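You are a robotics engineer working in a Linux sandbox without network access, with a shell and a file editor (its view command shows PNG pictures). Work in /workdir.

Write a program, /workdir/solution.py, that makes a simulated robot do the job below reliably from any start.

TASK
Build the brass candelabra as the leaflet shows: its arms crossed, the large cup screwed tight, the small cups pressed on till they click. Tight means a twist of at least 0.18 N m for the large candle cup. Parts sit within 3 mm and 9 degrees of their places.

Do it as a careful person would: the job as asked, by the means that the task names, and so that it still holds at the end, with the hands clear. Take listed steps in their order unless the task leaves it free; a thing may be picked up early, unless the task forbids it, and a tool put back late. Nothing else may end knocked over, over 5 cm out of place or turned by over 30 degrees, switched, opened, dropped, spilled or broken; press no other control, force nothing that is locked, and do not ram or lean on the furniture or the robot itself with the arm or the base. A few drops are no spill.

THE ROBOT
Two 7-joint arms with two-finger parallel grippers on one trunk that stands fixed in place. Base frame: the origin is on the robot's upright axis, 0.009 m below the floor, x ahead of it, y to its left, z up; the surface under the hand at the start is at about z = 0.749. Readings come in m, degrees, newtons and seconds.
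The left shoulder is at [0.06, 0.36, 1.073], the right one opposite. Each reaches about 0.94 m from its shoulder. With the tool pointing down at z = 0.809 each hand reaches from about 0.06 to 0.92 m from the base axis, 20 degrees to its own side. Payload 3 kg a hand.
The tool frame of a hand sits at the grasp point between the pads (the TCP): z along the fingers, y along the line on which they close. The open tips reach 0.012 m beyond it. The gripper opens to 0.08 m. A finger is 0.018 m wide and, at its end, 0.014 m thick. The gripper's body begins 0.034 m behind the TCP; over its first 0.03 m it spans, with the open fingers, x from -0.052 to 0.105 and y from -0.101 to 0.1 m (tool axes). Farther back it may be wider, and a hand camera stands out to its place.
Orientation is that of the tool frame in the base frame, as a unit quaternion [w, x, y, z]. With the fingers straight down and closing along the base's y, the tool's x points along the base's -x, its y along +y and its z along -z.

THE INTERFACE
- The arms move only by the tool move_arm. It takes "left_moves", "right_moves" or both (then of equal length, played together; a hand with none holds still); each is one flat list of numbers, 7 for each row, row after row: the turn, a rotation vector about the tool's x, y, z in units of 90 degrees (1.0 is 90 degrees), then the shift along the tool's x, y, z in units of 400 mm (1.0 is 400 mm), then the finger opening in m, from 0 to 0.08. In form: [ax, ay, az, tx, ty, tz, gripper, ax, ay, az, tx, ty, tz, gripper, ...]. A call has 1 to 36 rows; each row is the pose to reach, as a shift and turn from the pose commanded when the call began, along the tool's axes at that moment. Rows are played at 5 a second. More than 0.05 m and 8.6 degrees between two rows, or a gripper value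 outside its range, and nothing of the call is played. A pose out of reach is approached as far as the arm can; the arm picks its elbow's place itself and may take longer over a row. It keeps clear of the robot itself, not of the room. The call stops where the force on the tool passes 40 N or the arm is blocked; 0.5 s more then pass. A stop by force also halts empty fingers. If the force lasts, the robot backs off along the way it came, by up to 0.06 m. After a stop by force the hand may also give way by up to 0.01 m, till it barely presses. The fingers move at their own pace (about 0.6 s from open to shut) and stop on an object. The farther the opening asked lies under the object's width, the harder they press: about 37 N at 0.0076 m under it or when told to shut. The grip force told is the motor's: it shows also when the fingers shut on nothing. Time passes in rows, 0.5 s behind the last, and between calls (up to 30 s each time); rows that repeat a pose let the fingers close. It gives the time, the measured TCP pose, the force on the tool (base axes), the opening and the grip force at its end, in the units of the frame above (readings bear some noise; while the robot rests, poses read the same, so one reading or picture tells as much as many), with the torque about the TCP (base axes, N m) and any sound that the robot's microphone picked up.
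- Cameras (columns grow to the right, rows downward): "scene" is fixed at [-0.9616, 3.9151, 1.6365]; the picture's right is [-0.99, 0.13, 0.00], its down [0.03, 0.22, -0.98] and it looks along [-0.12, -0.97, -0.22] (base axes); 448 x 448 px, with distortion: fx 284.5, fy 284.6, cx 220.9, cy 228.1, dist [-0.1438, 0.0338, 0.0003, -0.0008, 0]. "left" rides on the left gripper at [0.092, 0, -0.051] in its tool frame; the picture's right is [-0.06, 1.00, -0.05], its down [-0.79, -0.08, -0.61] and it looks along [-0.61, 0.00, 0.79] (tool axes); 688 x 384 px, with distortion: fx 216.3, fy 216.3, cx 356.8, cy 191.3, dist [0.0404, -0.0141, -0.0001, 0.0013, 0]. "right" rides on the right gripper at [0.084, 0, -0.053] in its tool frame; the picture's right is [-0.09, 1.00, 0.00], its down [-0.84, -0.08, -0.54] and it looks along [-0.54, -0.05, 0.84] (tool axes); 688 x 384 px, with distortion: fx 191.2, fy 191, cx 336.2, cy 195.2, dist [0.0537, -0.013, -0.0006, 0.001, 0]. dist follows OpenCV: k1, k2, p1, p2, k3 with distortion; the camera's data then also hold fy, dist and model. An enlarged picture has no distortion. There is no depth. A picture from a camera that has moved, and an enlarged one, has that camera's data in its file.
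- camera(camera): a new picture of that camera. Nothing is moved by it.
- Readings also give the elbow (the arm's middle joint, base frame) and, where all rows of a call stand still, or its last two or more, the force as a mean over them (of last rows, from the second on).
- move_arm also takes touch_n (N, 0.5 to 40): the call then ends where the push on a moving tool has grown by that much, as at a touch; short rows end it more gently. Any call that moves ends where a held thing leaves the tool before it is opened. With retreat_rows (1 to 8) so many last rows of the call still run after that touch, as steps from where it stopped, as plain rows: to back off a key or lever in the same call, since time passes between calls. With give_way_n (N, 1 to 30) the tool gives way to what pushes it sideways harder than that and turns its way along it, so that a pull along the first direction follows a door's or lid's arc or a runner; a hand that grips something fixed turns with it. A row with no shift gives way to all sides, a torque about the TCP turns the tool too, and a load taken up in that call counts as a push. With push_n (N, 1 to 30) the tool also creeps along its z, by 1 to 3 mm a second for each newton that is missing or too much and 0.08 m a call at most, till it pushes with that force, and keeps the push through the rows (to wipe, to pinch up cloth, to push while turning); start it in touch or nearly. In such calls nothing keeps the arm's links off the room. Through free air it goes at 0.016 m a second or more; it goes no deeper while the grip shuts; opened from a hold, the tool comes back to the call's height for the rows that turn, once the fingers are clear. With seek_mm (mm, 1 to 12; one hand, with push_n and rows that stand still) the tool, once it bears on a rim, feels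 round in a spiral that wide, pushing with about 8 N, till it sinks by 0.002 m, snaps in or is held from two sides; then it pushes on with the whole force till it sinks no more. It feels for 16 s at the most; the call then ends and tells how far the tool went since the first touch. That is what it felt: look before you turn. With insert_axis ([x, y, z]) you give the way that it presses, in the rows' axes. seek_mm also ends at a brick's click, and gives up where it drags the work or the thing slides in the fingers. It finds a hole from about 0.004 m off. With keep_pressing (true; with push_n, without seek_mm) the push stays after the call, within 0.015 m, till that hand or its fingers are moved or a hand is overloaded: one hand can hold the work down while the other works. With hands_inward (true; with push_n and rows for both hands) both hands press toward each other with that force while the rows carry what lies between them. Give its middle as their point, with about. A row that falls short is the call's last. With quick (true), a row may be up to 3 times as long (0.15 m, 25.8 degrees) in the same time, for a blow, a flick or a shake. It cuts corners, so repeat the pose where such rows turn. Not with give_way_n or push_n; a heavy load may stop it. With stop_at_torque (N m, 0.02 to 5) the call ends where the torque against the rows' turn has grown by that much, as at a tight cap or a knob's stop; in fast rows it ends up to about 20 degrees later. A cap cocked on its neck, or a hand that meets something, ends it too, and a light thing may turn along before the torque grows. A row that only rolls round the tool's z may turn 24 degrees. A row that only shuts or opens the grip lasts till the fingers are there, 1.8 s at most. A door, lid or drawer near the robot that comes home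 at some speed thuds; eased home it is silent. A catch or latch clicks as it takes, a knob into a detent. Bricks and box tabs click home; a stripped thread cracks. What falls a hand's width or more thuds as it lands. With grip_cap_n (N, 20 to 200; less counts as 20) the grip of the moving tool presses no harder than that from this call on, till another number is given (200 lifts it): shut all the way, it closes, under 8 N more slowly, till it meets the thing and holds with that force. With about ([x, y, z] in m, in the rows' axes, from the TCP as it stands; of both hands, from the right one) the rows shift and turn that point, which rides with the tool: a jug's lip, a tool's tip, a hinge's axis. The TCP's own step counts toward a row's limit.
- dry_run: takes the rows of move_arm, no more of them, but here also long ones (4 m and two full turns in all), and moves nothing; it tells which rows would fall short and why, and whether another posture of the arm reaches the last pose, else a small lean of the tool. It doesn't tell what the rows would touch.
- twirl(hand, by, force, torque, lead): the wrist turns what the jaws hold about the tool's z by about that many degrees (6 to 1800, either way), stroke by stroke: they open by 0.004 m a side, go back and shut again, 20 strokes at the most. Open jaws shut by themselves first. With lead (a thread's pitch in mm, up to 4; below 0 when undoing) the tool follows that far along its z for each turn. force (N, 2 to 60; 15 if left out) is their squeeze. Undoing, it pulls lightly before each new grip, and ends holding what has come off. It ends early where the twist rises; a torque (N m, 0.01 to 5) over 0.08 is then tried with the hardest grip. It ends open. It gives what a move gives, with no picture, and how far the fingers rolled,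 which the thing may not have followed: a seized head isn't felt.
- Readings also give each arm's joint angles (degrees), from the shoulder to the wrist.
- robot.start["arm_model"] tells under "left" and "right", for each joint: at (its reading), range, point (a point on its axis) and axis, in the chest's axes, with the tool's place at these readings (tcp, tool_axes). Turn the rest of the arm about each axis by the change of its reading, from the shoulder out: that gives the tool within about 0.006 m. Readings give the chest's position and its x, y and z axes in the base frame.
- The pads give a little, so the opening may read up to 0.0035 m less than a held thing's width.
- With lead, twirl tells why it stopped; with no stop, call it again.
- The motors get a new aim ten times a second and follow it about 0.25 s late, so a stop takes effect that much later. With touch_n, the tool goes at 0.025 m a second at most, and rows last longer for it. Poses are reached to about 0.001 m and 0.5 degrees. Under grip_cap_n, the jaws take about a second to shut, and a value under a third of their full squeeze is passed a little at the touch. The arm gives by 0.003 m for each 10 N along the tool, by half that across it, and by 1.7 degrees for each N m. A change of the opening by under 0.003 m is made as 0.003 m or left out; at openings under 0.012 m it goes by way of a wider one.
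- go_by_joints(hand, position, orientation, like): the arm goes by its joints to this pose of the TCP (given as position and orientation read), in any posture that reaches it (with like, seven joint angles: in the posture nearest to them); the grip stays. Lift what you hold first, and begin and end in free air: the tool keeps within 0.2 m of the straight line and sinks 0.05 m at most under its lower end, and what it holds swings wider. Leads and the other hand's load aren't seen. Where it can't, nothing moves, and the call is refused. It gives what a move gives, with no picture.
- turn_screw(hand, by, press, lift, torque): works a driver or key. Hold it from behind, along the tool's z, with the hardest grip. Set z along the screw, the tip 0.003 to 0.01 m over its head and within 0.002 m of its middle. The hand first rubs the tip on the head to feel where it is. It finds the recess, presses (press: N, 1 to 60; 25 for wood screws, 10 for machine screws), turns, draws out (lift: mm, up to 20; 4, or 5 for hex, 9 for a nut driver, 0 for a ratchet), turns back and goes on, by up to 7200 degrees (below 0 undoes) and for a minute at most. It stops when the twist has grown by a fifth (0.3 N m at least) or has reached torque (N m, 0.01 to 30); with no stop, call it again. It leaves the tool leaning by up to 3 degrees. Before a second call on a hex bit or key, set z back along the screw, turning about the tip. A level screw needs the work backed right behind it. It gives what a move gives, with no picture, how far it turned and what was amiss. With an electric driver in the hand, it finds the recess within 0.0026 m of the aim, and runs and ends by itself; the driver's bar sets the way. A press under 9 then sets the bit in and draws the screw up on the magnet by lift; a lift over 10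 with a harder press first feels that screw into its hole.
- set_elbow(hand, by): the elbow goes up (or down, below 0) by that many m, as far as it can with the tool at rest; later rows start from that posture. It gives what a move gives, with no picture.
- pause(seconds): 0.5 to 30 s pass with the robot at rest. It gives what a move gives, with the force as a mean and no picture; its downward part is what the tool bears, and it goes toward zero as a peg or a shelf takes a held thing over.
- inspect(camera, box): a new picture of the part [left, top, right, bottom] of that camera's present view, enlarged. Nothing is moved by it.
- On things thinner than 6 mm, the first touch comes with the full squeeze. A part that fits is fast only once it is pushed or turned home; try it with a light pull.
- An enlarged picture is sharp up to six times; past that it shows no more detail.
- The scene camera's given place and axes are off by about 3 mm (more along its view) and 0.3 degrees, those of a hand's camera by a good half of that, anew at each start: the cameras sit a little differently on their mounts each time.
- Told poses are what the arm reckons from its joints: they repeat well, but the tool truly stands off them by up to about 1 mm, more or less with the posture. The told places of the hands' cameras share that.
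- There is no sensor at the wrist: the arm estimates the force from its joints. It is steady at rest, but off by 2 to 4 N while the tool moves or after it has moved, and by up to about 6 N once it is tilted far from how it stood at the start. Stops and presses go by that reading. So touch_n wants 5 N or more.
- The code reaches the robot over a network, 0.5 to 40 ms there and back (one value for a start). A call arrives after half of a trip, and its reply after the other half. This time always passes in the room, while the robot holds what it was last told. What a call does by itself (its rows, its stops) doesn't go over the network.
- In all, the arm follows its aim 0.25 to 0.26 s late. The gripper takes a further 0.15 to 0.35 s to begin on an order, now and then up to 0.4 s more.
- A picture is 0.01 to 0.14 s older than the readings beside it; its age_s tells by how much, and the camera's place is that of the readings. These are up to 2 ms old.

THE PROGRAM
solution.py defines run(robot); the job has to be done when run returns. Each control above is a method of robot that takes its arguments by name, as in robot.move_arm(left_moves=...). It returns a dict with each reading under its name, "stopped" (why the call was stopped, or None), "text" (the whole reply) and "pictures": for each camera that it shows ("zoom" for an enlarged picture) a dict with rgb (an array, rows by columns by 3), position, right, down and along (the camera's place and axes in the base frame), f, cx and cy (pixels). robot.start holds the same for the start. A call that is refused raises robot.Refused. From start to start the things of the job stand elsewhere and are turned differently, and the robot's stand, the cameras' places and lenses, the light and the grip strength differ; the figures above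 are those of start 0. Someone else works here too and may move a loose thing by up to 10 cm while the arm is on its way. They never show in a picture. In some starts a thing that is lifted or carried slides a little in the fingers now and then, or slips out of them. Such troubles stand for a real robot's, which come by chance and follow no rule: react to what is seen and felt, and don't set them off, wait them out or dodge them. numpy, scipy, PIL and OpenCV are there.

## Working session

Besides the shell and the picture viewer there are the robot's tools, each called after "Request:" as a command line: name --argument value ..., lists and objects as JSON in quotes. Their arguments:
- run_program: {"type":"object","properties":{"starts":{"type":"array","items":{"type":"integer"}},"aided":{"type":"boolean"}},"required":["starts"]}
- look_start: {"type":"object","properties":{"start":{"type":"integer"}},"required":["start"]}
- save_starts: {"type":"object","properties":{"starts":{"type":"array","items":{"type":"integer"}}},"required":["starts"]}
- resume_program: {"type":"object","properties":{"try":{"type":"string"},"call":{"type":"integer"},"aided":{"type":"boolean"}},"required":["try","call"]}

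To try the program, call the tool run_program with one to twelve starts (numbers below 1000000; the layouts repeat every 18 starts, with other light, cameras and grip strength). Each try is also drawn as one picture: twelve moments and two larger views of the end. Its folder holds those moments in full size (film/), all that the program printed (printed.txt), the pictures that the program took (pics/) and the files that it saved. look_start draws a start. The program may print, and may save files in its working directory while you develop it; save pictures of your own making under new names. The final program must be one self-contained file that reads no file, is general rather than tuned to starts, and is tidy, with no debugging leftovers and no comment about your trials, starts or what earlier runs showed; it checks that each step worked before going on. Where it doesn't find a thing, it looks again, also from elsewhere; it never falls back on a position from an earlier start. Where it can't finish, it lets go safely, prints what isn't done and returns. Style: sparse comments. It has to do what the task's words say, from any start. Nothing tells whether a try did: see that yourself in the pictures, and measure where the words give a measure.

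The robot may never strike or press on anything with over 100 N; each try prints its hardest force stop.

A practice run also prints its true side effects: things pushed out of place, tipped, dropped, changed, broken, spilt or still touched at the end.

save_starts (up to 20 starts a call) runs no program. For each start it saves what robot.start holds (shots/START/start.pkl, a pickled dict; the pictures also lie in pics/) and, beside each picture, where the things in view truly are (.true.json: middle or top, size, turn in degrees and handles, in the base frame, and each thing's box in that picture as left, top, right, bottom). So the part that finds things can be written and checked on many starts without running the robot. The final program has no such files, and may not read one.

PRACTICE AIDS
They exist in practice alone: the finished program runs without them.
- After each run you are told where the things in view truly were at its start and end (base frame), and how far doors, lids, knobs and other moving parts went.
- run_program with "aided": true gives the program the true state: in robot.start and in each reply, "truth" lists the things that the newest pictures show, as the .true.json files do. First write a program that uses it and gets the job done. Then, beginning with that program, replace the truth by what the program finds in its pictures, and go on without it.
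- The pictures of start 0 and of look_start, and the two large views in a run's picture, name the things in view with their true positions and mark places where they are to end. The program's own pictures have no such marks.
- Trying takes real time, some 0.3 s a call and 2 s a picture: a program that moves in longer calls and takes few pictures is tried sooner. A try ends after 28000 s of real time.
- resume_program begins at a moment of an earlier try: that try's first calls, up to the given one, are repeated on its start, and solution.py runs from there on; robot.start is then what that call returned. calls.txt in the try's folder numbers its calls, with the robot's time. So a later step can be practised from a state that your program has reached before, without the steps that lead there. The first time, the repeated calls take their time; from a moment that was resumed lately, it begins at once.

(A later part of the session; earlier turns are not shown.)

```bash
cd /workdir && cat src/a_shapes.py src/b_vision.py
```

```text
"""Builds the brass candelabra, finding its parts by fitting their shapes to the hands' pictures."""
import collections
import contextlib
import copy
import functools
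import itertools

import cv2
import numpy as np
from scipy.optimize import least_squares
from scipy.sparse.csgraph import dijkstra
from scipy.spatial import cKDTree
from scipy.spatial.transform import Rotation

UP = np.array([0.0, 0.0, 1.0])
HANDS = ("left", "right")
SIDE = {"left": 1, "right": -1}


class Trouble(Exception):
    """A step did not work."""


class NoWay(Trouble):
    """An arm can't get to where it is wanted."""


class Slip(Trouble):
    """A part has left the fingers."""


class Upset(Trouble):
    """A step did not work, and the candelabra may have been moved."""


def turn_x(angle):
    c, s = np.cos(np.radians(angle)), np.sin(np.radians(angle))
    return np.array([[1, 0, 0], [0, c, -s], [0, s, c]])


def turn_y(angle):
    c, s = np.cos(np.radians(angle)), np.sin(np.radians(angle))
    return np.array([[c, 0, s], [0, 1, 0], [-s, 0, c]])


def turn_z(angle):
    c, s = np.cos(np.radians(angle)), np.sin(np.radians(angle))
    return np.array([[c, -s, 0], [s, c, 0], [0, 0, 1]])


def turn(vector):
    return cv2.Rodrigues(np.radians(np.asarray(vector, float)))[0]


def turn_vector(R):
    return Rotation.from_matrix(R).as_rotvec(degrees=True)


def wrap(angle, period=360):
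    return (angle + period / 2) % period - period / 2


def heading(vector):
    return float(np.degrees(np.arctan2(vector[1], vector[0])))


def norm(vector):
    return float(np.linalg.norm(vector))


def unit(vectors):
    return vectors / np.maximum(np.linalg.norm(vectors, axis=-1, keepdims=True), 1e-12)


def along_line(a, b, step):
    count = max(1, round(norm(np.subtract(b, a)) / step))
    return a + np.outer((np.arange(count) + 0.5) / count, np.subtract(b, a))


def corners(low, high):
    return np.array(list(itertools.product(*zip(low, high))), float)


def ring(radius, z, count, x=0.0):
    angle = np.arange(count) * 2 * np.pi / count
    return np.c_[x + radius * np.cos(angle), radius * np.sin(angle), np.full(count, float(z))]


# ---------------------------------------------------------------- shapes, in mm at nominal size

SHARP = "a corner that shows as a line"


class Lathe:
    """A turned solid; its section (radius, height) runs outward, up and back inward."""

    def __init__(self, section, x=0.0):
        self.section = np.array([point[:2] for point in section], float)
        self.creases = [i for i, point in enumerate(section) if SHARP in point]
        self.origin = np.array([x, 0.0, 0.0])
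        self.sides = np.roll(self.section, -1, 0) - self.section
        self.normals = unit(np.c_[self.sides[:, 1], -self.sides[:, 0]])
        self.low = self.section[:, 1].min() - 1
        outline = np.round((self.section - [0, self.low]) * 10).astype(np.int32)
        solid = np.zeros(outline.max(0)[::-1] + 10, np.uint8)
        self.solid = cv2.erode(cv2.fillPoly(solid, [outline], 1), np.ones((5, 5))) > 0
        self.pieces = [np.r_[ring(*a, 20, x), ring(*(a + d), 20, x)]
                       for a, d in zip(self.section, self.sides) if d[1] > 0]
        rim = [p for a, d in zip(self.section, self.sides) if d[1] > 0 for p in (a, *along_line(a, a + d, 8), a + d)]
        self.skin = np.concatenate([ring(r, z, max(6, int(r * 1.2)), x) for r, z in rim])

    def inside(self, points):
        radius = np.hypot(points[..., 0] - self.origin[0], points[..., 1])
        rows = np.clip((points[..., 2] - self.low) * 10 + 0.5, 0, self.solid.shape[0] - 1).astype(int)
        return self.solid[rows, np.minimum(radius * 10 + 0.5, self.solid.shape[1] - 1).astype(int)]

    def edges(self, eye, step):
        eye = eye - self.origin
        away, bearing = max(np.hypot(*eye[:2]), 1e-6), np.arctan2(eye[1], eye[0])
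        for i, ((r, z), side, (nr, nz)) in enumerate(zip(self.section, self.sides, self.normals)):
            if r > 0:
                points = ring(r, z, int(np.clip(2 * np.pi * r / step, 24, 120)))
                outward = points[:, :2] @ eye[:2] / r - r
                before, after = (n[0] * outward + n[1] * (eye[2] - z) > 0 for n in self.normals[[i - 1, i]])
                points = points[before | after if i in self.creases else before != after]
                yield points + self.origin, np.cross(UP, points) / r
            if abs(nr) > 1e-6:
                cosine = (nr * r - nz * (eye[2] - z)) / (nr * away)
                for angle in bearing + np.arccos(cosine) * np.array([-1, 1]) if abs(cosine) < 1 else ():
                    plane = np.array([[np.cos(angle), np.sin(angle), 0], UP])
                    points = along_line(self.section[i], self.section[i] + side, step) @ plane
                    yield points + self.origin, np.tile(unit(side @ plane), (len(points), 1))


class Tube:
    """A round bar bent in the x-z plane."""

    def __init__(self, path, radius):
        path = np.array([[x, 0, z] for x, z in path], float)
        self.radius = radius
        self.line = np.concatenate([along_line(a, b, 2.0) for a, b in zip(path, path[1:])])
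        self.way = unit(np.gradient(self.line, axis=0))
        ball = radius * unit(np.r_[corners([-1] * 3, [1] * 3), np.eye(3), -np.eye(3)])
        self.pieces = [np.r_[a + ball, b + ball] for a, b in zip(path, path[1:])]
        self.skin = (self.line[::3, None] + ball[8:]).reshape(-1, 3)
        sheet = np.ones((120, 480), np.uint8)
        cv2.polylines(sheet, [np.round(path[:, ::2] * 2 + [240, 20]).astype(np.int32)], False, 0)
        self.distance = cv2.distanceTransform(sheet, cv2.DIST_L2, 5) / 2

    def inside(self, points):
        rows = np.clip(points[..., 2] * 2 + 20.5, 0, 119).astype(int)
        cols = np.clip(points[..., 0] * 2 + 240.5, 0, 479).astype(int)
        return np.hypot(self.distance[rows, cols], points[..., 1]) < self.radius - 0.6

    def edges(self, eye, step):
        across = self.radius * unit(np.cross(self.way, eye - self.line))
        yield self.line + across, self.way
        yield self.line - across, self.way


class Square:
    """An upright square bar with bevelled edges or, without height, the rim of a square hole."""

    def __init__(self, side, low, high, bevel=0.0):
        self.half, self.low, self.high, self.bevel = side / 2, low, high, bevel
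        a, b, top = side / 2, side / 2 - bevel, high - bevel
        lines = [[(b, -b, high), (b, b, high)]]
        if high > low:
            lines += [[(a, -b, top), (a, b, top)], [(a, -b, top), (a, -b, low)], [(a, b, top), (a, b, low)]]
        self.lines = np.concatenate([lines @ turn_z(angle) for angle in (0, 90, 180, 270)])
        self.pieces = [corners((-a, -a, low), (a, a, high))]
        self.skin = np.concatenate([along_line(*line, 8) for line in self.lines])

    def inside(self, points):
        within = np.abs(points[..., :2]).max(-1) < self.half - max(0.2, self.bevel)
        return within & (points[..., 2] > self.low) & (points[..., 2] < self.high - 0.2)

    def edges(self, eye, step):
        for a, b in self.lines:
            points = along_line(a, b, step)
            yield points, np.tile(unit(b - a), (len(points), 1))


class Shape:
    def __init__(self, name, *solids):
        self.name, self.solids = name, solids
        self.pieces = [piece for solid in solids for piece in solid.pieces]
        self.hull = np.concatenate(self.pieces)
        self.cuts = np.cumsum([len(piece) for piece in self.pieces])[:-1]
        skin = np.concatenate([solid.skin for solid in solids])
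        self.skin = skin[np.unique(np.round(skin / 4), axis=0, return_index=True)[1]]
        self.height, self.radius = self.hull[:, 2].max(), self.hull[:, 0].max()

    def edges(self, eye, step):
        """Points on the edges that are seen from the eye, and their directions."""
        found = [edge for solid in self.solids for edge in solid.edges(eye, step)]
        points, ways = (np.concatenate(column) for column in zip(*found))
        depths = np.r_[0.5:20:1.0, 20:2 * max(self.height, self.radius):2.5]
        sight = points[:, None] + unit(eye - points)[:, None] * depths[:, None]
        seen = ~np.any([solid.inside(sight).any(1) for solid in self.solids], 0)
        return points[seen], ways[seen]


BOSS, SHOULDER, TIP = 32.0, 178.0, 206.0
HUB, CUP_SEAT, PEG = 18.0, 28.0, 36.0


def thread(low):
    return Lathe([(0, low), (4, low), (4, 204.8), (3.05, TIP, SHARP), (0, TIP)])


def bored(name, outside, bore):
    top = outside[-1][1]
    inside = [(bore + 1, top, SHARP), (bore, top - 1.05, SHARP), (bore, 1.05, SHARP)]
    return Shape(name, Lathe([(bore + 1, 0, SHARP), *outside, *inside]))


def cup(name, outside, mouth, floor, bore):
    top = outside[-1][1]
    inside = [(mouth, top, SHARP), (mouth, floor), (0, floor), (0, floor - 3), (bore, floor - 3), (bore, 1, SHARP)]
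    return Shape(name, Lathe([(bore + 1, 0, SHARP), *outside, *inside]))


def saucer(x=0.0):
    return Lathe([(0, 21), (5, 21), (19, 26), (20, 29, SHARP), (18.5, 29), (10.8, 25.8), (10, 28, SHARP), (3.5, 28),
                  (3.5, 34.7), (2.3, PEG, SHARP), (0, PEG)], x)


def arm_shape(name, reach):
    wave = [(0.2, 13), (0.3, 15.5), (0.42, 12.5), (0.55, 6.9), (0.68, 4), (0.8, 3.4), (0.92, 4.3)]
    bend = [(11, 10.3), *((share * reach, z) for share, z in wave), (reach - 1.7, 7.3), (reach, 12), (reach, 21)]
    hub = Lathe([(0, 0), (12.1, 0, SHARP), (12.1, HUB, SHARP), (0, HUB)])
    tubes = [Tube([(way * x, z) for x, z in bend], 3.45) for way in (1, -1)]
    return Shape(name, hub, Square(9.7, HUB, HUB), saucer(reach), saucer(-reach), *tubes)


@functools.cache
def rod_shape(low):
    return Shape("rod", thread(max(low, SHOULDER)), *([Square(9, low, SHOULDER, 0.3)] if low < SHOULDER else []))


DISC = Shape("foot", Lathe([(0, 0), (60, 0), (60, 3.2), (58, 6), (45, 11), (30, 16), (20, 20), (14, 26), (16, 30),
                            (16, BOSS, SHARP), (0, BOSS)]))
FOOT = Shape("foot", *DISC.solids, *rod_shape(BOSS).solids)
TALL = bored("tall stem piece", [(14, 0, SHARP), (14, 3), (11.8, 6), (16.8, 12), (18, 19.5), (16, 28), (10.2, 41.5),
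                                 (10.2, 47.5), (13, 50), (13, 60, SHARP)], 6.8)
BALL = bored("stem ball", [(12, 0, SHARP), (16.4, 3), (18, 5.5), (18, 18.5), (16.4, 21), (12, 24, SHARP)], 6.8)
SPOOL = bored("stem spool", [(13, 0, SHARP), (13, 3, SHARP), (10.5, 5, SHARP), (10.5, 23), (13, 25),
                             (13, 28, SHARP)], 6.8)
PAN = bored("drip pan", [(11, 0, SHARP), (11, 8), (25, 11), (26, 14, SHARP), (24.5, 14), (12, 10.3),
                         (10, 14, SHARP)], 4.5)
LARGE = cup("large cup", [(11.5, 0, SHARP), (11.5, 3), (10.1, 6), (14.5, 18, SHARP), (14.5, 36, SHARP), (15.5, 38),
                          (15.5, 40, SHARP)], 12.75, 20, 4.3)
SMALL = cup("small cup", [(9.5, 0, SHARP), (9.5, 2.2), (8, 6), (12.5, 10.8), (12.5, 25), (13.5, 30, SHARP)],
            10.9, 12, 3.8)
SAUCER = Shape("saucer", saucer())
LONG, SHORT = arm_shape("long arm", 95.0), arm_shape("short arm", 66.0)
ARMS = {LONG: 95.0, SHORT: 66.0}
STACK = {TALL: 32.0, BALL: 92.0, LONG: 116.0, SPOOL: 134.0, SHORT: 162.0, PAN: 180.0, LARGE: 194.0}


class Body:
    """A shape at a place; scale is in metres for each nominal millimetre."""

    def __init__(self, shape, p, R, scale):
        self.shape, self.p, self.R, self.scale = shape, np.array(p, float), R, scale
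        self.score = 0.0

    def world(self, points):
        return self.p + self.scale * np.asarray(points, float) @ self.R.T

    def local(self, points):
        return (points - self.p) @ self.R / self.scale

    def on_axis(self, height):
        return self.world(height * UP)

    @property
    def centre(self):
        return self.on_axis(self.shape.height / 2)

    @property
    def tilt(self):
        return float(np.degrees(np.arccos(np.clip(self.R[2, 2], -1, 1))))

    @property
    def lying(self):
        return 10 < self.tilt < 170

    @property
    def lowest(self):
        return self.world(self.shape.hull)[:, 2].min()

    def comes_near(self, point, distance):
        return np.linalg.norm((self.world(self.shape.skin) - point)[:, :2], axis=1).min() < distance

    def resembles(self, other):
        aligned = self.R[:, 2] @ other.R[:, 2]
        return self.shape is other.shape and (abs(aligned) if self.shape in (BALL, SPOOL) else aligned) > 0.8

    def moved(self, shift=(0, 0, 0), spin=(0, 0, 0), growth=0.0, pivot=None):
        pivot, R = self.p if pivot is None else pivot, turn(spin)
        return Body(self.shape, pivot + shift + R @ (self.p - pivot), R @ self.R, self.scale * (1 + growth))

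    def carried(self, p, R):
        return Body(self.shape, p + R @ self.p, R @ self.R, self.scale)

    def seen_from(self, p, R):
        return self.carried(-R.T @ p, R.T)

    def with_shape(self, shape):
        return Body(shape, self.p, self.R, self.scale)


# ---------------------------------------------------------------- pictures

class Camera:
    def __init__(self, p, R, focus, centre, size, dist=None):
        self.p, self.R, self.size, self.dist = p, R, size, dist
        self.focus, self.centre = np.array(focus, float), np.array(centre, float)

    def adjusted(self, error):
        """The camera moved on its mount by three shifts (m) and three turns (degrees)."""
        return Camera(self.p + self.R @ error[:3], self.R @ turn(error[3:]), self.focus, self.centre, self.size,
                      self.dist)

    @property
    def pose(self):
        return self.p, self.R

    def carried(self, p, R):
        return Camera(p + R @ self.p, R @ self.R, self.focus, self.centre, self.size, self.dist)

    def project(self, points):
        local = (points - self.p) @ self.R
        flat = local[..., :2] / np.maximum(local[..., 2:], 1e-3)
        if self.dist is not None:
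            k1, k2, p1, p2, k3 = self.dist
            x, y = np.moveaxis(np.clip(flat, -3, 3), -1, 0)
            r2 = np.minimum(x * x + y * y, 4.5)
            skew = np.stack([2 * p1 * x * y + p2 * (r2 + 2 * x * x), p1 * (r2 + 2 * y * y) + 2 * p2 * x * y], -1)
            flat = flat * (1 + r2 * (k1 + r2 * (k2 + r2 * k3)))[..., None] + skew
        return flat * self.focus + self.centre

    def rays(self, pixels):
        flat = (np.asarray(pixels, float) - self.centre) / self.focus
        if self.dist is not None:
            flat = cv2.undistortPoints(flat.reshape(-1, 1, 2), np.eye(3), self.dist).reshape(flat.shape)
        return unit(np.concatenate([flat, np.ones_like(flat[..., :1])], -1)) @ self.R.T

    def on_level(self, pixels, z):
        rays = self.rays(pixels)
        return self.p + rays * (z - self.p[2]) / np.minimum(rays[..., 2:], -1e-3)

    def shows(self, pixels, border=2):
        return np.all((pixels >= border) & (pixels <= np.array(self.size) - 1 - border), -1)

    def facing(self, point, half, pixel):
        """An ideal camera at the same place that looks straight at the point."""
        along = unit(point - self.p)
        right = unit(np.cross(self.R[:, 1], along))
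        count, focus = 2 * int(half / pixel) + 1, norm(point - self.p) / pixel
        return Camera(self.p, np.c_[right, np.cross(along, right), along], (focus, focus), (count // 2,) * 2,
                      (count, count))

    def grid(self):
        return np.stack(np.meshgrid(*map(np.arange, self.size)), -1)

    def draw(self, pieces, mask=None):
        mask = np.zeros(self.size[::-1], np.uint8) if mask is None else mask
        for pixels in pieces:
            hull = cv2.convexHull(np.clip(pixels * 16, -1e6, 1e6).astype(np.int32))
            cv2.fillConvexPoly(mask, hull, 1, cv2.LINE_8, 4)
        return mask

    def fingers(self, tool, opening):
        return self.draw([self.project(tool[0] + piece @ tool[1].T) for piece in hand_pieces(opening)])

    def outline(self, body, mask=None):
        return self.draw(np.split(self.project(body.world(body.shape.hull)), body.shape.cuts), mask)


def camera_of(picture):
    axes = Rotation.from_matrix(np.array([picture["right"], picture["down"], picture["along"]]).T).as_matrix()
    return Camera(np.array(picture["position"], float), axes, (picture["f"], picture.get("fy", picture["f"])),
                  (picture["cx"], picture["cy"]), picture["rgb"].shape[1::-1],
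                  np.array(picture["dist"], float) if "dist" in picture else None)


def hand_pieces(opening):
    """Convex pieces of the fingers and the palm, in the tool frame."""
    pieces = [corners((-0.016, -0.11, -0.08), (0.016, 0.11, -0.034))]
    for way in (1, -1):
        inner = opening / 2
        pad = corners((-0.0105, inner, -0.007), (0.0105, inner + 0.017, 0.0135))
        knuckle = corners((-0.012, inner + 0.008, -0.006), (0.012, inner + 0.018, -0.004))
        root = corners((-0.014, inner + 0.02, -0.04), (0.014, inner + 0.045, -0.034))
        pieces += [pad * [1, way, 1], np.r_[knuckle, root] * [1, way, 1]]
    return pieces


def sample(image, pixels):
    pixels = np.asarray(pixels, np.float32)
    rows = pixels.reshape(-1, pixels.shape[-2], 2)
    values = cv2.remap(image, rows, None, cv2.INTER_LINEAR, borderMode=cv2.BORDER_REPLICATE)
    return values.reshape(pixels.shape[:-1] + image.shape[2:])


def grow(mask, radius):
    size = 2 * max(1, int(round(abs(radius)))) + 1
    kernel = cv2.getStructuringElement(cv2.MORPH_ELLIPSE, (size, size))
    return (cv2.dilate if radius > 0 else cv2.erode)(mask.astype(np.uint8), kernel)


def tones(rgb):
    """Redness, blueness and brightness, as logarithms."""
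    r, g, b = np.moveaxis(np.log(rgb + 6.0), -1, 0)
    return np.stack([r - g, b - g, (r + 2 * g + b) / 4], -1)


class Shot:
    def __init__(self, rgb, camera, tool, opening):
        self.camera, self.tool = camera, tool
        self.image = cv2.GaussianBlur(rgb.astype(np.float32), (0, 0), 0.9)
        self.hidden = camera.fingers(tool, opening)
        slope = np.linalg.norm(self.image[::3, 2::3] - self.image[::3, :-2:3], axis=-1) / 2
        self.grain = max(0.25, float(np.percentile(slope, 35)))
        self.unlike = self.brassy = None

    def open_at(self, pixels, border=2):
        return self.camera.shows(pixels, border) & (sample(self.hidden, pixels) == 0)

    def behind(self, *bodies):
        """The shot without the parts that these bodies hide."""
        shot = copy.copy(self)
        shot.hidden = self.hidden.copy()
        for body in bodies:
            shot.hidden |= grow(self.camera.outline(body), 4)
        return shot

    def tell_from_mat(self, points, expected=None):
        """Takes the commonest tone at these points as the mat's; unlike passes 1 where a pixel is no mat."""
        pixels, tone = self.camera.project(points), tones(self.image)
        seen = self.open_at(pixels)
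        values = sample(tone, pixels[seen]) if seen.sum() > 20 else tone[::20, ::20].reshape(-1, 3)
        values = values[::1 + len(values) // 400]
        alike = np.linalg.norm((values[:, None] - values) * [1, 1, 0.2], axis=-1) < 0.07
        likely = values[:, 0] < -0.05 if expected is None else np.linalg.norm((values - expected)[:, :2], axis=1) < 0.12
        mat = np.median(values[alike[(alike.sum(1) * (likely + 0.1)).argmax()]], 0)
        red, blue, light = np.moveaxis(tone - mat, -1, 0)
        self.brassy = red - blue > 0.2
        self.unlike = np.max([np.hypot(red, blue) / 0.24, (red - blue) / 0.2, np.abs(light + 0.1) / 0.85], 0)
        return mat


# ---------------------------------------------------------------- fitting shapes to edges

GOOD_FIT = 0.42


class Trace:
    """The picture's edges on short lines across a body's expected edges."""

    def __init__(self, shot, body, reach):
        self.camera = camera = shot.camera
        distance = max(0.03, (body.centre - camera.p) @ camera.R[:, 2])
        self.per_mm = camera.focus[0] * body.scale / distance
        points, ways = body.shape.edges(body.local(camera.p), max(0.6, 4 / self.per_mm))
        pixels = camera.project(body.world(points))
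        tangents = camera.project(body.world(points + 0.1 * ways)) - pixels
        keep = shot.open_at(pixels, 4) & (np.linalg.norm(tangents, axis=1) > 0.02 * self.per_mm)
        in_view = keep.sum() >= 12
        keep |= not in_view
        self.points, self.pixels, tangents = points[keep], pixels[keep], unit(tangents[keep])
        self.normals = tangents[:, ::-1] * [1, -1]
        self.half = int(np.clip(reach * self.per_mm, 4, 70)) + 2
        self.offsets = np.arange(-self.half, self.half + 1)
        lines = self.pixels[:, None] + self.normals[:, None] * self.offsets[:, None]
        colours = np.mean([sample(shot.image, lines + k * tangents[:, None]) for k in (-2, 0, 2)], 0)
        slope = np.linalg.norm(np.gradient(colours, axis=1), axis=-1)
        left, middle, right = slope[:, :-2], slope[:, 1:-1], slope[:, 2:]
        peak = (middle > left) & (middle >= right)
        strength = np.clip(middle / shot.grain - 1.5, 0, None)
        self.strength = np.pad(in_view * peak * strength / (strength + 2.5), ((0, 0), (1, 1))).astype(np.float32)
        fraction = peak * 0.5 * (left - right) / np.minimum(left - 2 * middle + right, -1e-6)
        self.places = self.offsets + np.pad(fraction, ((0, 0), (1, 1)))

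    def shift(self, body):
        return ((self.camera.project(body.world(self.points)) - self.pixels) * self.normals).sum(1)

    def support(self, shifts, width):
        """How much edge lies under the points, for each row of shifts."""
        near = self.strength.copy()
        for k in range(1, min(int(2.5 * width) + 1, self.half)):
            fade = np.exp(-0.5 * (k / width) ** 2)
            near[:, k:] = np.maximum(near[:, k:], fade * self.strength[:, :-k])
            near[:, :-k] = np.maximum(near[:, :-k], fade * self.strength[:, k:])
        near[:, [0, -1]] = 0
        columns = np.clip(shifts + self.half + 0.5, 0, 2 * self.half).astype(int)
        return near[np.arange(len(near)), columns].mean(-1)

    def nearest(self, shifts, width):
        weights = self.strength * np.exp(-0.5 * ((self.places - shifts[:, None]) / width) ** 2)
        rows, best = np.arange(len(weights)), weights.argmax(1)
        return self.places[rows, best], weights[rows, best]


def fit(scene, spread, reach):
    """Finds the numbers x for which the (shot, body) of scene(x) lie best on the pictures' edges.

    spread tells how far each number may be off, reach how far the edges may (mm). Gives x and a score, 0 to 1.
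    """
    spread = np.array(spread, float)
    x, axes, chance = np.zeros(len(spread)), np.eye(len(spread)), np.random.default_rng(0)
    for share, search in ((1.0, True), (0.4, True), (0.15, False), (0.0, False)):
        span = max(reach * share, 0.6)
        traces = [Trace(*view, span) for view in scene(x * spread)]
        nudged = [scene((x + 0.01 * axis) * spread) for axis in axes]
        slopes = [np.array([trace.shift(views[i][1]) for views in nudged]).T / 0.01 for i, trace in enumerate(traces)]
        step = np.zeros(len(x))
        if search:
            effect = np.mean([J.T @ J / len(J) / t.per_mm ** 2 for t, J in zip(traces, slopes)], 0)
            mixing = np.linalg.cholesky(np.linalg.inv(axes + effect / (0.4 * span) ** 2))
            best = step[None]
            for size, count in ((1.0, 1200), (0.35, 500), (0.12, 300)):
                steps = np.r_[best, best[chance.integers(len(best), size=count)]
                              + size * chance.normal(size=(count, len(x))) @ mixing.T]
                scores = np.mean([t.support(steps @ J.T, max(1.0, 0.08 * span * size ** 0.5 * t.per_mm))
                                  for t, J in zip(traces, slopes)], 0) - 0.003 * ((x + steps) ** 2).sum(1)
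                best = steps[np.argsort(-scores)[:10]]
            step = best[0]
        for width in (2.0, 1.5, 1.2, 1.2):
            normal, pull, scores = axes.copy(), -x, []
            for trace, J in zip(traces, slopes):
                tolerance = width * max(1.0, 0.13 * trace.per_mm)
                places, weights = trace.nearest(J @ step, tolerance)
                normal += J.T @ (J * weights[:, None]) / tolerance ** 2
                pull = pull + J.T @ (weights * places) / tolerance ** 2
                scores.append(weights.mean())
            step = np.linalg.solve(normal, pull)
        x = x + step
    return x * spread, float(np.mean(scores))


def locate(shots, body, shift, spin=(0, 0, 0), reach=4.0, pivot=None, axes=np.eye(3), growth=0.0):
    """Fits a body that is off by about shift (mm) and spin (degrees) along and about the axes."""
    spread = np.r_[np.multiply(shift, 1e-3), spin, growth]
    free = np.eye(7)[spread > 0]
    pivot = body.centre if pivot is None else pivot

    def placed(x):
        x = x @ free
        return body.moved(axes @ x[:3], axes @ x[3:6], x[6], pivot)

    x, score = fit(lambda x: [(shot, placed(x)) for shot in shots], free @ spread, reach)
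    found = placed(x)
    found.score = score
    return found


def best_fit(bodies):
    return max(bodies, key=lambda body: body.score)


def locate_loose(shots, part, reach, rise=0.0):
    """Fits a part that stands or lies on the table."""
    spin = 4 * part.lying, 0, 1.5 if part.shape in ARMS else 6 * part.lying
    return locate(shots, part, (reach / 2, reach / 2, rise), spin, reach, axes=turn_z(heading(part.R[:, 0])))


def fit_size(shots, body, reach):
    return locate(shots, body, (5, 5, 10), reach=reach, growth=0.05)


def calibrate(foot, disc_shots, rod_shots):
    """The foot's place, turn and size and the camera's error, from pictures that one hand took all round it."""
    def alone(shot, body, height, depth, spin, reach):
        axes = shot.camera.facing(body.on_axis(height), 1, 1).R
        body = locate([shot], body, (reach / 2.5, reach / 2.5, depth), reach=reach, axes=axes)
        return locate([shot], body, (0.4, 0.4, 0), (0, 0, spin), 1.5) if spin else body

    def unpack(x):
        return foot.moved(x[:3] / 1000, growth=x[3] / 100), x[4:] / [1000, 1000, 1000, 10, 10, 10]

    def misfit(x, sights):
        guess, error = unpack(x)
        gaps = [0.08 * x[4:]]
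        for shot, body, height, trust in sights:
            camera, point = shot.camera.adjusted(error), body.on_axis(height)
            told = (point - shot.camera.p) @ shot.camera.R * guess.scale / body.scale
            true = (guess.on_axis(height) - camera.p) @ camera.R
            gaps += [1000 * (unit(told) * norm(true) - true), [1000 * trust * (norm(told) - norm(true))]]
        return np.concatenate(gaps)

    def solve(sights):
        sights = [sight for sight in sights if sight[1].score > 0.4]
        solution = least_squares(misfit, np.zeros(10), args=(sights,), loss="soft_l1", f_scale=0.3)
        dbg('  calib', len(sights), np.linalg.norm(solution.fun[6:].reshape(-1, 4)[:, :3], axis=1).round(1), solution.fun[9::4].round(1))  #D
        return unpack(solution.x)

    foot = fit_size(disc_shots, foot.with_shape(DISC), 12)
    discs = [(shot, alone(shot, foot, 10, 6, 0, 7), 10, 0.3) for shot in disc_shots]
    rod = solve(discs)[0].with_shape(rod_shape(150))
    rods = [best_fit(alone(shot, rod.moved(spin=yaw * UP), 190, 0, 4, 7) for yaw in range(0, 90, 15))
            for shot in rod_shots]
    for _ in range(2):
        yaws = np.array([heading(body.R[:, 0]) for body in rods])
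        middle = min(yaws, key=lambda yaw: np.abs(wrap(yaws - yaw, 90)).sum())
        yaw = middle + np.clip(wrap(yaws - middle, 90), -2, 2).mean()
        dbg('  yaws', wrap(yaws, 90), [round(b.score, 2) for b in rods])  #D
        found, error = solve(discs + [(shot, body, 190, 0) for shot, body in zip(rod_shots, rods)])
        rod = Body(rod.shape, found.p, turn_z(yaw), found.scale)
        rods = [alone(shot, rod.seen_from(*shot.camera.adjusted(error).pose).carried(*shot.camera.pose), 190, 0, 2, 2)
                for shot in rod_shots]
    if np.median([body.score for body in rods]) < 0.4:
        raise Trouble("the rod is not to be made out")
    return rod.with_shape(FOOT), error
```

```bash
cd /workdir && cat src/c_arms.py src/d_bench.py
```

```text
# ---------------------------------------------------------------- arms

DOWN = np.diag([-1.0, 1.0, -1.0])
WIDE = 0.08
TRUNK_FRONT, TRUNK_TOP = 0.12, 1.1


def attitude(yaw, tilt=0.0):
    """The tool pointing down, tilted so that its camera rises, then turned about the vertical."""
    return turn_z(yaw) @ turn_y(tilt) @ DOWN


def hand_boxes(opening):
    """The gripper as boxes (low and high corner) in the tool frame; the last four are the fingers."""
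    inner = opening / 2
    finger = [[(-0.009, inner, -0.012), (0.009, inner + 0.015, 0.012)],
              [(-0.011, inner + 0.008, -0.034), (0.011, inner + 0.03, -0.012)]]
    body = [[(-0.016, -0.101, -0.046), (0.016, 0.101, -0.034)], [(-0.03, -0.103, -0.105), (0.03, 0.103, -0.046)],
            [(-0.053, -0.04, -0.09), (-0.02, 0.04, -0.045)], [(0.06, -0.06, -0.06), (0.1, 0.06, -0.043)],
            [(0.02, -0.06, -0.11), (0.125, 0.06, -0.058)]]
    return np.sort(np.r_[body, finger, np.multiply(finger, [1, -1, 1])], axis=1)


def box_distance(points, boxes):
    outside = np.maximum(boxes[:, 0] - points[:, None], points[:, None] - boxes[:, 1])
    return np.linalg.norm(np.maximum(outside, 0), axis=-1)


def sweep(change):
    """About how far the gripper moves (m) for a change of the joint angles."""
    return np.linalg.norm(np.radians(change) * [0.6, 0.6, 0.5, 0.5, 0.25, 0.25, 0.12], axis=-1)


class Linkage:
    def __init__(self, model, chest, chest_axes):
        self.points = chest + np.array(model["point"]) @ chest_axes
        self.axes = unit(np.array(model["axis"]) @ chest_axes)
        self.tcp = chest + np.array(model["tcp"]) @ chest_axes
        self.tool = (np.array(model["tool_axes"]) @ chest_axes).T
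        self.zero, self.limits = np.array(model["at"]), np.array(model["range"]).T
        self.shoulder, self.skews = self.points[0], np.cross(np.eye(3), self.axes[:, None])

    def forward(self, joints):
        """For rows of joint angles: the joints' points and axes, and the tool's place and axes."""
        R, shift, points, axes = np.tile(np.eye(3), (len(joints), 1, 1)), 0.0, [], []
        angles = np.radians(joints - self.zero)[..., None, None]
        turns = np.eye(3) + np.sin(angles) * self.skews + (1 - np.cos(angles)) * (self.skews @ self.skews)
        for i, (point, axis) in enumerate(zip(self.points, self.axes)):
            points.append(R @ point + shift)
            axes.append(R @ axis)
            R = R @ turns[:, i]
            shift = points[-1] - R @ point
        return np.stack(points, 1), np.stack(axes, 1), R @ self.tcp + shift, R @ self.tool

    def inverse(self, poses):
        """Elbow-up joint angles for the poses, and how awkward each is (infinite if out of reach)."""
        goals, frames = (np.array(column) for column in zip(*poses))
        joints, used = np.tile([0.0, 20, 0, 110, 0, 50, 0], (len(goals), 1)), [0, 1, 3, 4, 5]
        joints[:, 0] = [heading(goal - self.shoulder) * self.axes[0, 2] for goal in goals]
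        for _ in range(16):
            points, axes, p, R = self.forward(joints)
            error = np.c_[goals - p, 0.3 * (frames[..., 2] - R[..., 2])]
            J = np.concatenate([np.cross(axes, p[:, None] - points), 0.3 * np.cross(axes, R[:, None, :, 2])], -1)
            J, damping = J[:, used], np.multiply.outer(1e-5 + 0.5 * (error ** 2).sum(1), np.eye(5))
            change = np.linalg.solve(J @ J.transpose(0, 2, 1) + damping, J @ error[..., None])[..., 0]
            joints[:, used] += np.degrees(change) / np.maximum(1, np.abs(change).max(1, keepdims=True) / 0.35)
            joints[:, 3] = np.maximum(joints[:, 3], 38)
        local = np.einsum("nij,ni->nj", R, frames[..., 0])
        roll = np.degrees(np.arctan2(local[:, 1], local[:, 0])) * np.sign(self.axes[6] @ self.tool[:, 2])
        middle = self.limits[:, 6].mean()
        joints[:, 6] = middle + wrap(roll - middle)
        room = np.minimum(joints - self.limits[0], self.limits[1] - joints).min(1)
        strain = (np.clip(1 - room / 25, 0, None) ** 2 + np.clip(1 - (joints[:, 3] - 38) / 25, 0, None) ** 2
                  + (joints[:, 4] / 90) ** 2 + 0.1 * ((joints[:, 6] - middle) / 160) ** 2)
        return joints, np.where((room > 6) & (np.linalg.norm(error, axis=1) < 0.001), strain, np.inf)

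    def balls(self, points, axes, side):
        """Centres and radii of balls that cover the forearm and the wrist."""
        elbow, wrist, flange, inward = points[:, 3], points[:, 4], points[:, 6], -side * axes[:, 5]
        ahead = axes[:, 4] * np.sign(((wrist - elbow) * axes[:, 4]).sum(1, keepdims=True))
        back = axes[:, 6] * np.sign(((wrist - flange) * axes[:, 6]).sum(1, keepdims=True))
        balls = [(flange + k * back, 0.055) for k in (0.02, 0.055, 0.09, 0.125, 0.15)]
        balls += [(wrist + k * inward, 0.062) for k in (-0.005, 0.04, 0.08)]
        balls += [(wrist - k * ahead + 0.06 * inward, 0.058) for k in (0.05, 0.1, 0.15)]
        balls += [(wrist - k * ahead, 0.07) for k in (0.17, 0.24, 0.31, 0.38)]
        return np.stack([centre for centre, _ in balls], 1), np.array([radius for _, radius in balls])


class Obstacles:
    def __init__(self, points, table_z, wall):
        self.points, self.table_z, self.wall = points, table_z, wall
        self.tree = cKDTree(points)

    def room(self, points):
        """The distance from the wall and from the robot's trunk."""
        trunk = np.maximum(points[..., 0] - TRUNK_FRONT, points[..., 2] - TRUNK_TOP)
        return np.minimum(self.wall[3] - points @ self.wall[:3], trunk)

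    def distance(self, points):
        return self.tree.query(points, distance_upper_bound=0.12)[0]


class Link:
    """The robot and its latest readings."""

    def __init__(self, robot):
        self.robot, self.readings, self.clicked = robot, dict(robot.start), False

    def call(self, control, **arguments):
        try:
            reply = getattr(self.robot, control)(**arguments)
        except self.robot.Refused as refusal:
            raise NoWay(f"{control} was refused: {refusal}") from refusal
        self.readings.update(reply)
        self.clicked |= any(sound in str(reply.get("heard")) for sound in ("snap", "click"))
        return reply


class Hand:
    def __init__(self, name, link):
        self.name, self.link, self.side, start = name, link, SIDE[name], link.readings
        self.linkage = Linkage(start["arm_model"][name], np.array(start["chest position"]),
                               np.array(start["chest axes"]))
        self.grip, self.load, self.eye_error = WIDE, None, np.zeros(6)
        self.lens = camera_of(start["pictures"][name]).carried(-self.R.T @ self.p, self.R.T)
        self.park = np.array([0.33, self.side * 0.62, 1.18]), attitude(self.side * 20)
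        self.park_joints = self.linkage.inverse([self.park])[0][0]
        self.aim, self.failures, self.way_out, self.at_rest = self.park, [], 0.0, True

    def reading(self, name):
        return np.array(self.link.readings[f"{self.name}_{name}"], float)

    @property
    def p(self):
        return self.reading("position")

    @property
    def R(self):
        return Rotation.from_quat(np.roll(self.reading("orientation"), -1)).as_matrix()

    @property
    def opening(self):
        return float(self.reading("opening"))

    @property
    def joints(self):
        return self.reading("joint angles")

    def shot_of(self, picture):
        return Shot(picture["rgb"], camera_of(picture).adjusted(self.eye_error), (self.p, self.R), self.opening)

    def photo(self):
        return self.shot_of(self.link.call("camera", camera=self.name)["pictures"][self.name])

    def zoom(self, points, margin):
        """An enlarged picture of the points, with that margin (m) around them."""
        if not self.at_rest:
            self.act("pause", seconds=0.5)
        camera = self.lens.carried(self.p, self.R)
        pixels, size = camera.project(points), np.array(camera.size)
        pixels = pixels[camera.shows(pixels, -20)]
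        if not len(pixels):
            raise Trouble("the place to look at is out of view")
        border = margin * camera.focus[0] / max(0.05, (points.mean(0) - camera.p) @ camera.R[:, 2])
        half = size * np.clip(((np.ptp(pixels, axis=0) + 2 * border) / size).max(), 1 / 6, 0.99) / 2
        middle = np.clip((pixels.min(0) + pixels.max(0)) / 2, half, size - half)
        box = np.r_[middle - half, middle + half].tolist()
        return self.shot_of(self.link.call("inspect", camera=self.name, box=box)["pictures"]["zoom"])

    def act(self, control, **arguments):
        reply = self.link.call(control, **arguments)
        self.at_rest = control == "pause"
        if self.load is not None and (self.opening < 0.012 or "left the tool" in str(reply["stopped"])):
            name, self.load, self.way_out = self.load.shape.name, None, 0.04
            raise Slip(f"the {name} slipped out of the fingers")
        return reply

    def play(self, rows, **options):
        moves = [float(number) for row in rows for number in (*row, self.grip)]
        options = {name: value for name, value in options.items() if value is not None}
        return self.act("move_arm", **{f"{self.name}_moves": moves}, **options)

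    def move(self, p, R=None, step=0.02, **options):
        """A straight move in rows of at most that step."""
        spin, shift = turn_vector(self.R.T @ (self.R if R is None else R)), (p - self.p) @ self.R
        count = int(np.clip(np.ceil(max(norm(shift) / step, norm(spin) / 6)), 1, 36))
        return self.play([np.r_[spin / 90, shift / 0.4] * (k + 1) / count for k in range(count)], **options)

    def settle(self, p, R, within=0.0003):
        for gain in (1, 0.7, 0.6, 0.6):
            if norm(p - self.p) < within and norm(turn_vector(self.R.T @ R)) < 0.5:
                break
            self.move(self.p + gain * (p - self.p), R, 0.01)

        self.grip = float(np.clip(opening, 0, WIDE))
        return self.play(np.zeros((2, 6)))

    def let_go(self):
        self.load, self.way_out = None, 0.06
        self.withdraw()

    def reach_in(self, p, R, way_out):
        """Brings the open fingers round a thing, from which they have to draw back that far."""
        self.way_out = way_out
        self.move(p, R, 0.005, touch_n=8)
        if norm(p - self.p) > 0.004:
            raise Trouble(f"the {self.name} hand met something")

    def withdraw(self):
        """Opens the fingers, unless they carry a load, and draws them back from the thing that they are round."""
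        if self.load is None and not self.grip:
            self.set_grip(max(0.03, self.opening + 0.012))
        back, self.way_out = self.way_out, 0.0
        if back:
            self.move(self.p - back * self.R[:, 2] + 0.002 * UP, step=0.011)

    def swing(self, joints):
        """Goes to the joint angles or, if that is refused, feels its way there; tells if it was stopped."""
        places, frames = self.linkage.forward(np.linspace(self.joints, joints, 5)[1:])[2:]
        orientation = np.roll(Rotation.from_matrix(frames[-1]).as_quat(), 1)
        try:
            return bool(self.act("go_by_joints", hand=self.name, position=places[-1].tolist(),
                                 orientation=orientation.tolist(), like=joints.tolist())["stopped"])
        except NoWay:
            return any(self.move(p, R, touch_n=15)["stopped"] for p, R in zip(places, frames))

    def skin(self):
        """Points on the gripper, the wrist and the forearm when they are parked."""
        centres, radii = self.linkage.balls(*self.linkage.forward(self.park_joints[None])[:2], self.side)
        around = unit(np.r_[corners([-1] * 3, [1] * 3), np.eye(3), -np.eye(3)])
        gripper = self.park[0] + np.concatenate([corners(*box) for box in hand_boxes(WIDE)]) @ self.park[1].T
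        return np.r_[(centres[0, :, None] + radii[:, None, None] * around).reshape(-1, 3), gripper]

    def clearance(self, joints, obstacles, opening, load=None, airborne=False):
        """For rows of joint angles, the room (m) that is left beyond the safety margins."""
        points, axes, places, frames = self.linkage.forward(joints)
        centres, radii = self.linkage.balls(points, axes, self.side)
        gaps = np.min([obstacles.distance(centres), obstacles.room(centres), centres[..., 2] - obstacles.table_z], 0)
        gaps = (gaps - radii).min(1) - 0.008
        boxes = hand_boxes(opening)
        margins = np.r_[np.full(len(boxes) - 4, 0.006), np.full(4, 0.002)]
        cargo = np.zeros((0, 3)) if load is None else load.world(load.shape.skin[::2])
        outer = np.concatenate([cargo, *itertools.starmap(corners, boxes)])
        for i, (p, R) in enumerate(zip(places, frames)):
            near = (obstacles.points[obstacles.tree.query_ball_point(p - 0.04 * R[:, 2], 0.19)] - p) @ R
            gaps[i] = min((box_distance(near, boxes) - margins).min(initial=gaps[i]),
                          obstacles.room(p + outer @ R.T).min(),
                          obstacles.distance(p + cargo @ R.T).min(initial=1) - 0.004,
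                          p[2] + (outer @ R[2]).min() - obstacles.table_z - 0.006 if airborne else 1)
        return gaps

    def route(self, p, R, obstacles):
        """The joint angles at the corners of a short and clear way to the pose."""
        def gaps_at(joints):
            return self.clearance(joints, obstacles, self.opening, self.load, airborne=True)

        @functools.cache
        def comfort(i, j):
            """The least room on a leg, but for what can't be helped near the way's ends."""
            way = np.linspace(nodes[i], nodes[j], int(sweep(nodes[i] - nodes[j]) / 0.015) + 2)
            gaps = gaps_at(way)
            return gaps[gaps < (ends + 0.03 * sweep(way[:, None] - nodes[:2])).min(1) - 0.001].min(initial=1)

        shifts = [np.zeros(3), *ring(0.05, 0, 6), *ring(0.13, 0, 6)]
        levels = obstacles.table_z + np.array([0.12, 0.2, 0.3, 0.38, 0.46])
        joints, strain = self.linkage.inverse(
            [(p, R)] + [(np.r_[a[:2], z] + shift, A) for a, A in ((self.p, self.R), (p, R))
                        for z in (a[2], *levels[levels > a[2] + 0.02]) for shift in shifts])
        if not np.isfinite(strain[0]):
            raise NoWay(f"the {self.name} arm does not reach there")
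        vias = joints[1:][strain[1:] < 2]
        nodes = np.r_[[self.joints], joints[:1], vias[gaps_at(vias) > 0.004]]
        ends = gaps_at(nodes[:2])
        for wanted in (0.02, 0.008, 0.0) if ends[1] > -0.003 else ():
            lengths = sweep(nodes[:, None] - nodes) + 0.15
            for _ in range(250):
                before, way = dijkstra(lengths, indices=1, return_predecessors=True)[1], [0]
                if before[0] < 0:
                    break
                while way[-1] != 1:
                    way.append(before[way[-1]])
                blocked = next((leg for leg in zip(way, way[1:]) if comfort(*leg) < wanted), None)
                if blocked is None:
                    dbg('      route', len(way), wanted, ends, comfort.cache_info().misses) if wanted < 0.02 or comfort.cache_info().misses > 60 else 0  #D
                    return nodes[way]
                lengths[blocked] = lengths[blocked[::-1]] = np.inf
                lengths[:, [node for node in blocked if node > 1]] += 0.04
        raise NoWay(f"there is no clear way for the {self.name} arm")

    def travel(self, p, R, obstacles):
        """Goes by short legs, as only on these the joints are sure to move evenly."""
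        self.aim = p, R
        way = self.route(p, R, obstacles)
        stops = np.concatenate([np.linspace(a, b, int(np.abs(b - a)[:6].max() / 45) + 2)[1:]
                                for a, b in zip(way, way[1:])])
        for joints in stops:
            if self.swing(joints):
                raise Upset(f"the {self.name} arm was stopped on its way")

# ---------------------------------------------------------------- the table and what is on it

CELL = 0.005
PLAN = np.stack(np.meshgrid(np.arange(0.1, 1.35, CELL), np.arange(-0.95, 0.95, CELL), indexing="ij"), -1)
RESTS = {TALL: (0, 98, 180), BALL: (0, 90), SPOOL: (0, 90), PAN: (0, 180), LARGE: (0, 80, 89, 180),
         SMALL: (0, 75, 89, 180), LONG: (0, 76, 158), SHORT: (0, 76, 158)}
LEAFLET_HEIGHT, LEAFLET_SLOPE = 0.3, 1.5


def largest_patch(mask):
    count, labels, stats, _ = cv2.connectedComponentsWithStats(mask.astype(np.uint8))
    return labels == 1 + stats[1:, cv2.CC_STAT_AREA].argmax() if count > 1 else mask > 0


class Bench:
    def __init__(self):
        self.z, self.scale = 0.745, 0.001
        self.foot, self.loose, self.fitted = None, [], []
        self.leaflet = np.zeros((0, 3))
        # Till the table is mapped, it is taken to fill the hands' reach.
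        self.borders = np.array([[1, 0, 0, 0.95], [0, 1, 0, 0.3], [-1, 0, 0, -0.35], [0, -1, 0, 0.3]])

    def cells(self, height=0.0):
        return np.dstack([PLAN, np.full(PLAN.shape[:2], self.z + height)])

    def on_foot(self, body):
        return body.carried(self.foot.p, self.foot.R)

    def built(self):
        return [self.foot, *map(self.on_foot, self.fitted)] if self.foot else []

    def handle(self):
        """Where the candelabra can be carried, by its rod or its large cup, and its width there."""
        free = [height for shape, height in STACK.items() if all(part.shape is not shape for part in self.fitted)]
        height, width = (max(192, free[0] + 14.5), 8) if free else (STACK[LARGE] + 29, 30)
        return self.foot.on_axis(height), width * self.scale

    def all_of(self, shape):
        return [part for part in self.loose if part.shape is shape]

    def holds(self, shapes):
        return all(len(self.all_of(shape)) >= shapes.count(shape) for shape in shapes)

    def inset(self, points):
        """How far the points lie inside the table's edges."""
        return (self.borders[:, 3] - points @ self.borders[:, :3].T).min(-1)

    def resting(self, shape, spot, yaw=0.0, tilt=0.0):
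        body = Body(shape, np.zeros(3), turn_z(yaw) @ turn_x(tilt), self.scale)
        return body.moved(np.r_[spot[:2] - body.centre[:2], self.z - body.lowest])

    def bare_mat(self, shot):
        pixels = shot.camera.project(self.cells())
        return largest_patch(grow(grow(shot.open_at(pixels) & (sample(shot.unlike, pixels) < 0.6), -1), 1))

    def find_disc(self, shots):
        """Where the shots best show a disc of the foot's size with mat around it."""
        total, count = np.zeros((2, *PLAN.shape[:2]), np.float32)
        for shot in shots:
            pixels = shot.camera.project(self.cells(0.006))
            total += shot.open_at(pixels) * (sample(shot.unlike, pixels) > 1)
            count += shot.open_at(pixels)
        radius = CELL * np.hypot(*np.mgrid[-17:18, -17:18])
        inner, outer = radius < 0.052, (radius > 0.068) & (radius < 0.085)
        match = cv2.filter2D((total + 0.01) / (count + 0.01), -1, inner / inner.sum() - outer / outer.sum())
        match = cv2.GaussianBlur(match, (0, 0), 1.0)
        return self.cells().reshape(-1, 3)[match.argmax()]

    def map_out(self, shots):
        """Finds the table's edges, and the leaflet as the one large patch on it that never shows the mat."""
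        mat = np.any([self.bare_mat(shot) for shot in shots], 0)
        self.mat = mat  #D
        patch = PLAN[largest_patch(grow(mat, -4))].astype(np.float32)
        yaw = wrap(cv2.minAreaRect(patch * 1000)[2], 90)
        normals = np.array([turn_z(yaw + 90 * k)[:, 0] for k in range(4)])
        self.borders = np.c_[normals, np.percentile(patch @ normals[:, :2].T, 99.7, axis=0) + 4 * CELL]
        cells = self.cells()
        covered = ~mat & (self.inset(cells) > 0) & (np.linalg.norm(cells - self.foot.p, axis=-1) > 0.07)
        core = largest_patch(grow(covered, -8))
        if not core.any():
            return
        ground = cells[covered & (grow(core, 12) > 0)]
        centre = cells[core]
        facing = max((turn_z(angle)[:, 0] for angle in range(-40, 41)),
                     key=lambda way: (centre @ way < (centre @ way).min() + 0.012).sum())
        heights = np.minimum(LEAFLET_SLOPE * (ground @ facing - (centre @ facing).min() + 9.5 * CELL), LEAFLET_HEIGHT)
        solid = np.concatenate([ground[heights >= h] + h * UP for h in np.arange(0, LEAFLET_HEIGHT, 0.012)])
        solid = np.unique(np.round(solid / 0.012), axis=0) * 0.012
        self.leaflet = solid[cKDTree(solid).query_ball_point(solid, 0.013, return_length=True) < 7]

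    def obstacles(self, bodies, hands):
        points = [body.world(body.shape.skin) for body in bodies] + [hand.skin for hand in hands]
        return Obstacles(np.concatenate(points + [self.leaflet]), self.z, self.borders[0])

    def screen(self, camera, bodies):
        """The pixels that these bodies or the leaflet cover."""
        mask = camera.draw([camera.project(self.leaflet)] if len(self.leaflet) else [])
        for body in bodies:
            camera.outline(body, mask)
        return mask

    def is_gone(self, shot, body):
        pixels = shot.camera.project(body.world(0.7 * body.shape.skin + 0.15 * body.shape.height * UP)
                                     if body.shape not in ARMS else body.world(body.shape.skin))
        seen = shot.open_at(pixels)
        return seen.mean() > 0.5 and (sample(shot.unlike, pixels[seen]) > 0.7).mean() < 0.5

    def strangers(self, shot, known):
        """The outlines, on the table, of things in the picture that are none of the known ones."""
        camera = shot.camera
        places = camera.on_level(camera.grid(), self.z + 0.015)
        pixel = (places - camera.p) @ camera.R[:, 2] / camera.focus[0]
        steep = np.linalg.norm(places - camera.p, axis=-1) < 1.8 * (camera.p[2] - self.z)
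        usable = steep & (shot.hidden == 0) & camera.shows(camera.grid())
        per_mm = 0.001 / np.median(pixel[usable]) if usable.any() else 1
        odd = (shot.unlike > 1) & usable & (self.inset(places) > 0.018)
        odd &= grow(self.screen(camera, known), 4 * per_mm) == 0
        count, labels = cv2.connectedComponents(grow(odd, 4 * per_mm))
        found = []
        for label in range(1, count):
            blob = odd & (labels == label)
            if (pixel[blob & shot.brassy] ** 2).sum() > 1.5e-4 and usable[labels == label].all():
                found.append(places[blob])
        return sorted(found, key=len, reverse=True)

    def guesses(self, outline):
        spot = outline.mean(0)
        way = np.linalg.svd(outline - spot, full_matrices=False)[2][0]
        length = np.ptp(outline @ way)
        for shape, tilt in ((shape, tilt) for shape in RESTS for tilt in RESTS[shape]):
            if shape not in ARMS:
                yaws = range(0, 360, 15) if 0 < tilt < 180 else [0]
            else:
                yaws = heading(way) + np.arange(0, 360 if tilt else 180, 3) if length > 0.12 else []
                yaws = [yaw for yaw in yaws if abs(wrap(yaw - heading(way), 180)) < 20]
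            yield from (self.resting(shape, spot, yaw, tilt) for yaw in yaws)

    def recognise(self, shot, outline, known):
        """The parts that the thing with this outline may be, the likeliest first."""
        spot, pixel, band = outline.mean(0), 0.001, 3
        view = shot.camera.facing(spot, np.linalg.norm(outline - spot, axis=1).max() + 0.03, pixel)
        source = shot.camera.project(view.p + view.rays(view.grid()))
        clear = shot.open_at(source) & (self.screen(view, known) == 0)
        filled = np.where(clear, np.clip(2 * sample(shot.unlike, source) - 1.3, 0, 1), 0.25).astype(np.float32)
        ranked = []
        for body in self.guesses(outline):
            mask = view.outline(body)
            rim = grow(mask, band) - mask
            left, top, width, height = cv2.boundingRect(rim)
            inner = mask - 0.7 * grow(mask, -band)
            template = (inner / inner.sum() - rim / rim.sum())[top:top + height, left:left + width]
            _, match, _, at = cv2.minMaxLoc(cv2.matchTemplate(filled, template.astype(np.float32), cv2.TM_CCORR))
            centre = view.on_level(view.project(body.centre) + at - (left, top), body.centre[2])
            if np.linalg.norm(outline[:, :2] - centre[:2], axis=1).min() < 0.02:
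                ranked.append((match + 0.2 * (body.shape in ARMS), body.moved(centre - body.centre)))
        found = []
        for match, body in sorted(ranked, key=lambda entry: -entry[0]):
            if match > 0.5 and len(found) < 8 and not any(body.resembles(other) for other in found):
                found.append(locate_loose([shot], body, 3))
                found[-1].score += 0.5 * (min(match, 1) - 1)
        return sorted(found, key=lambda body: -body.score)
```

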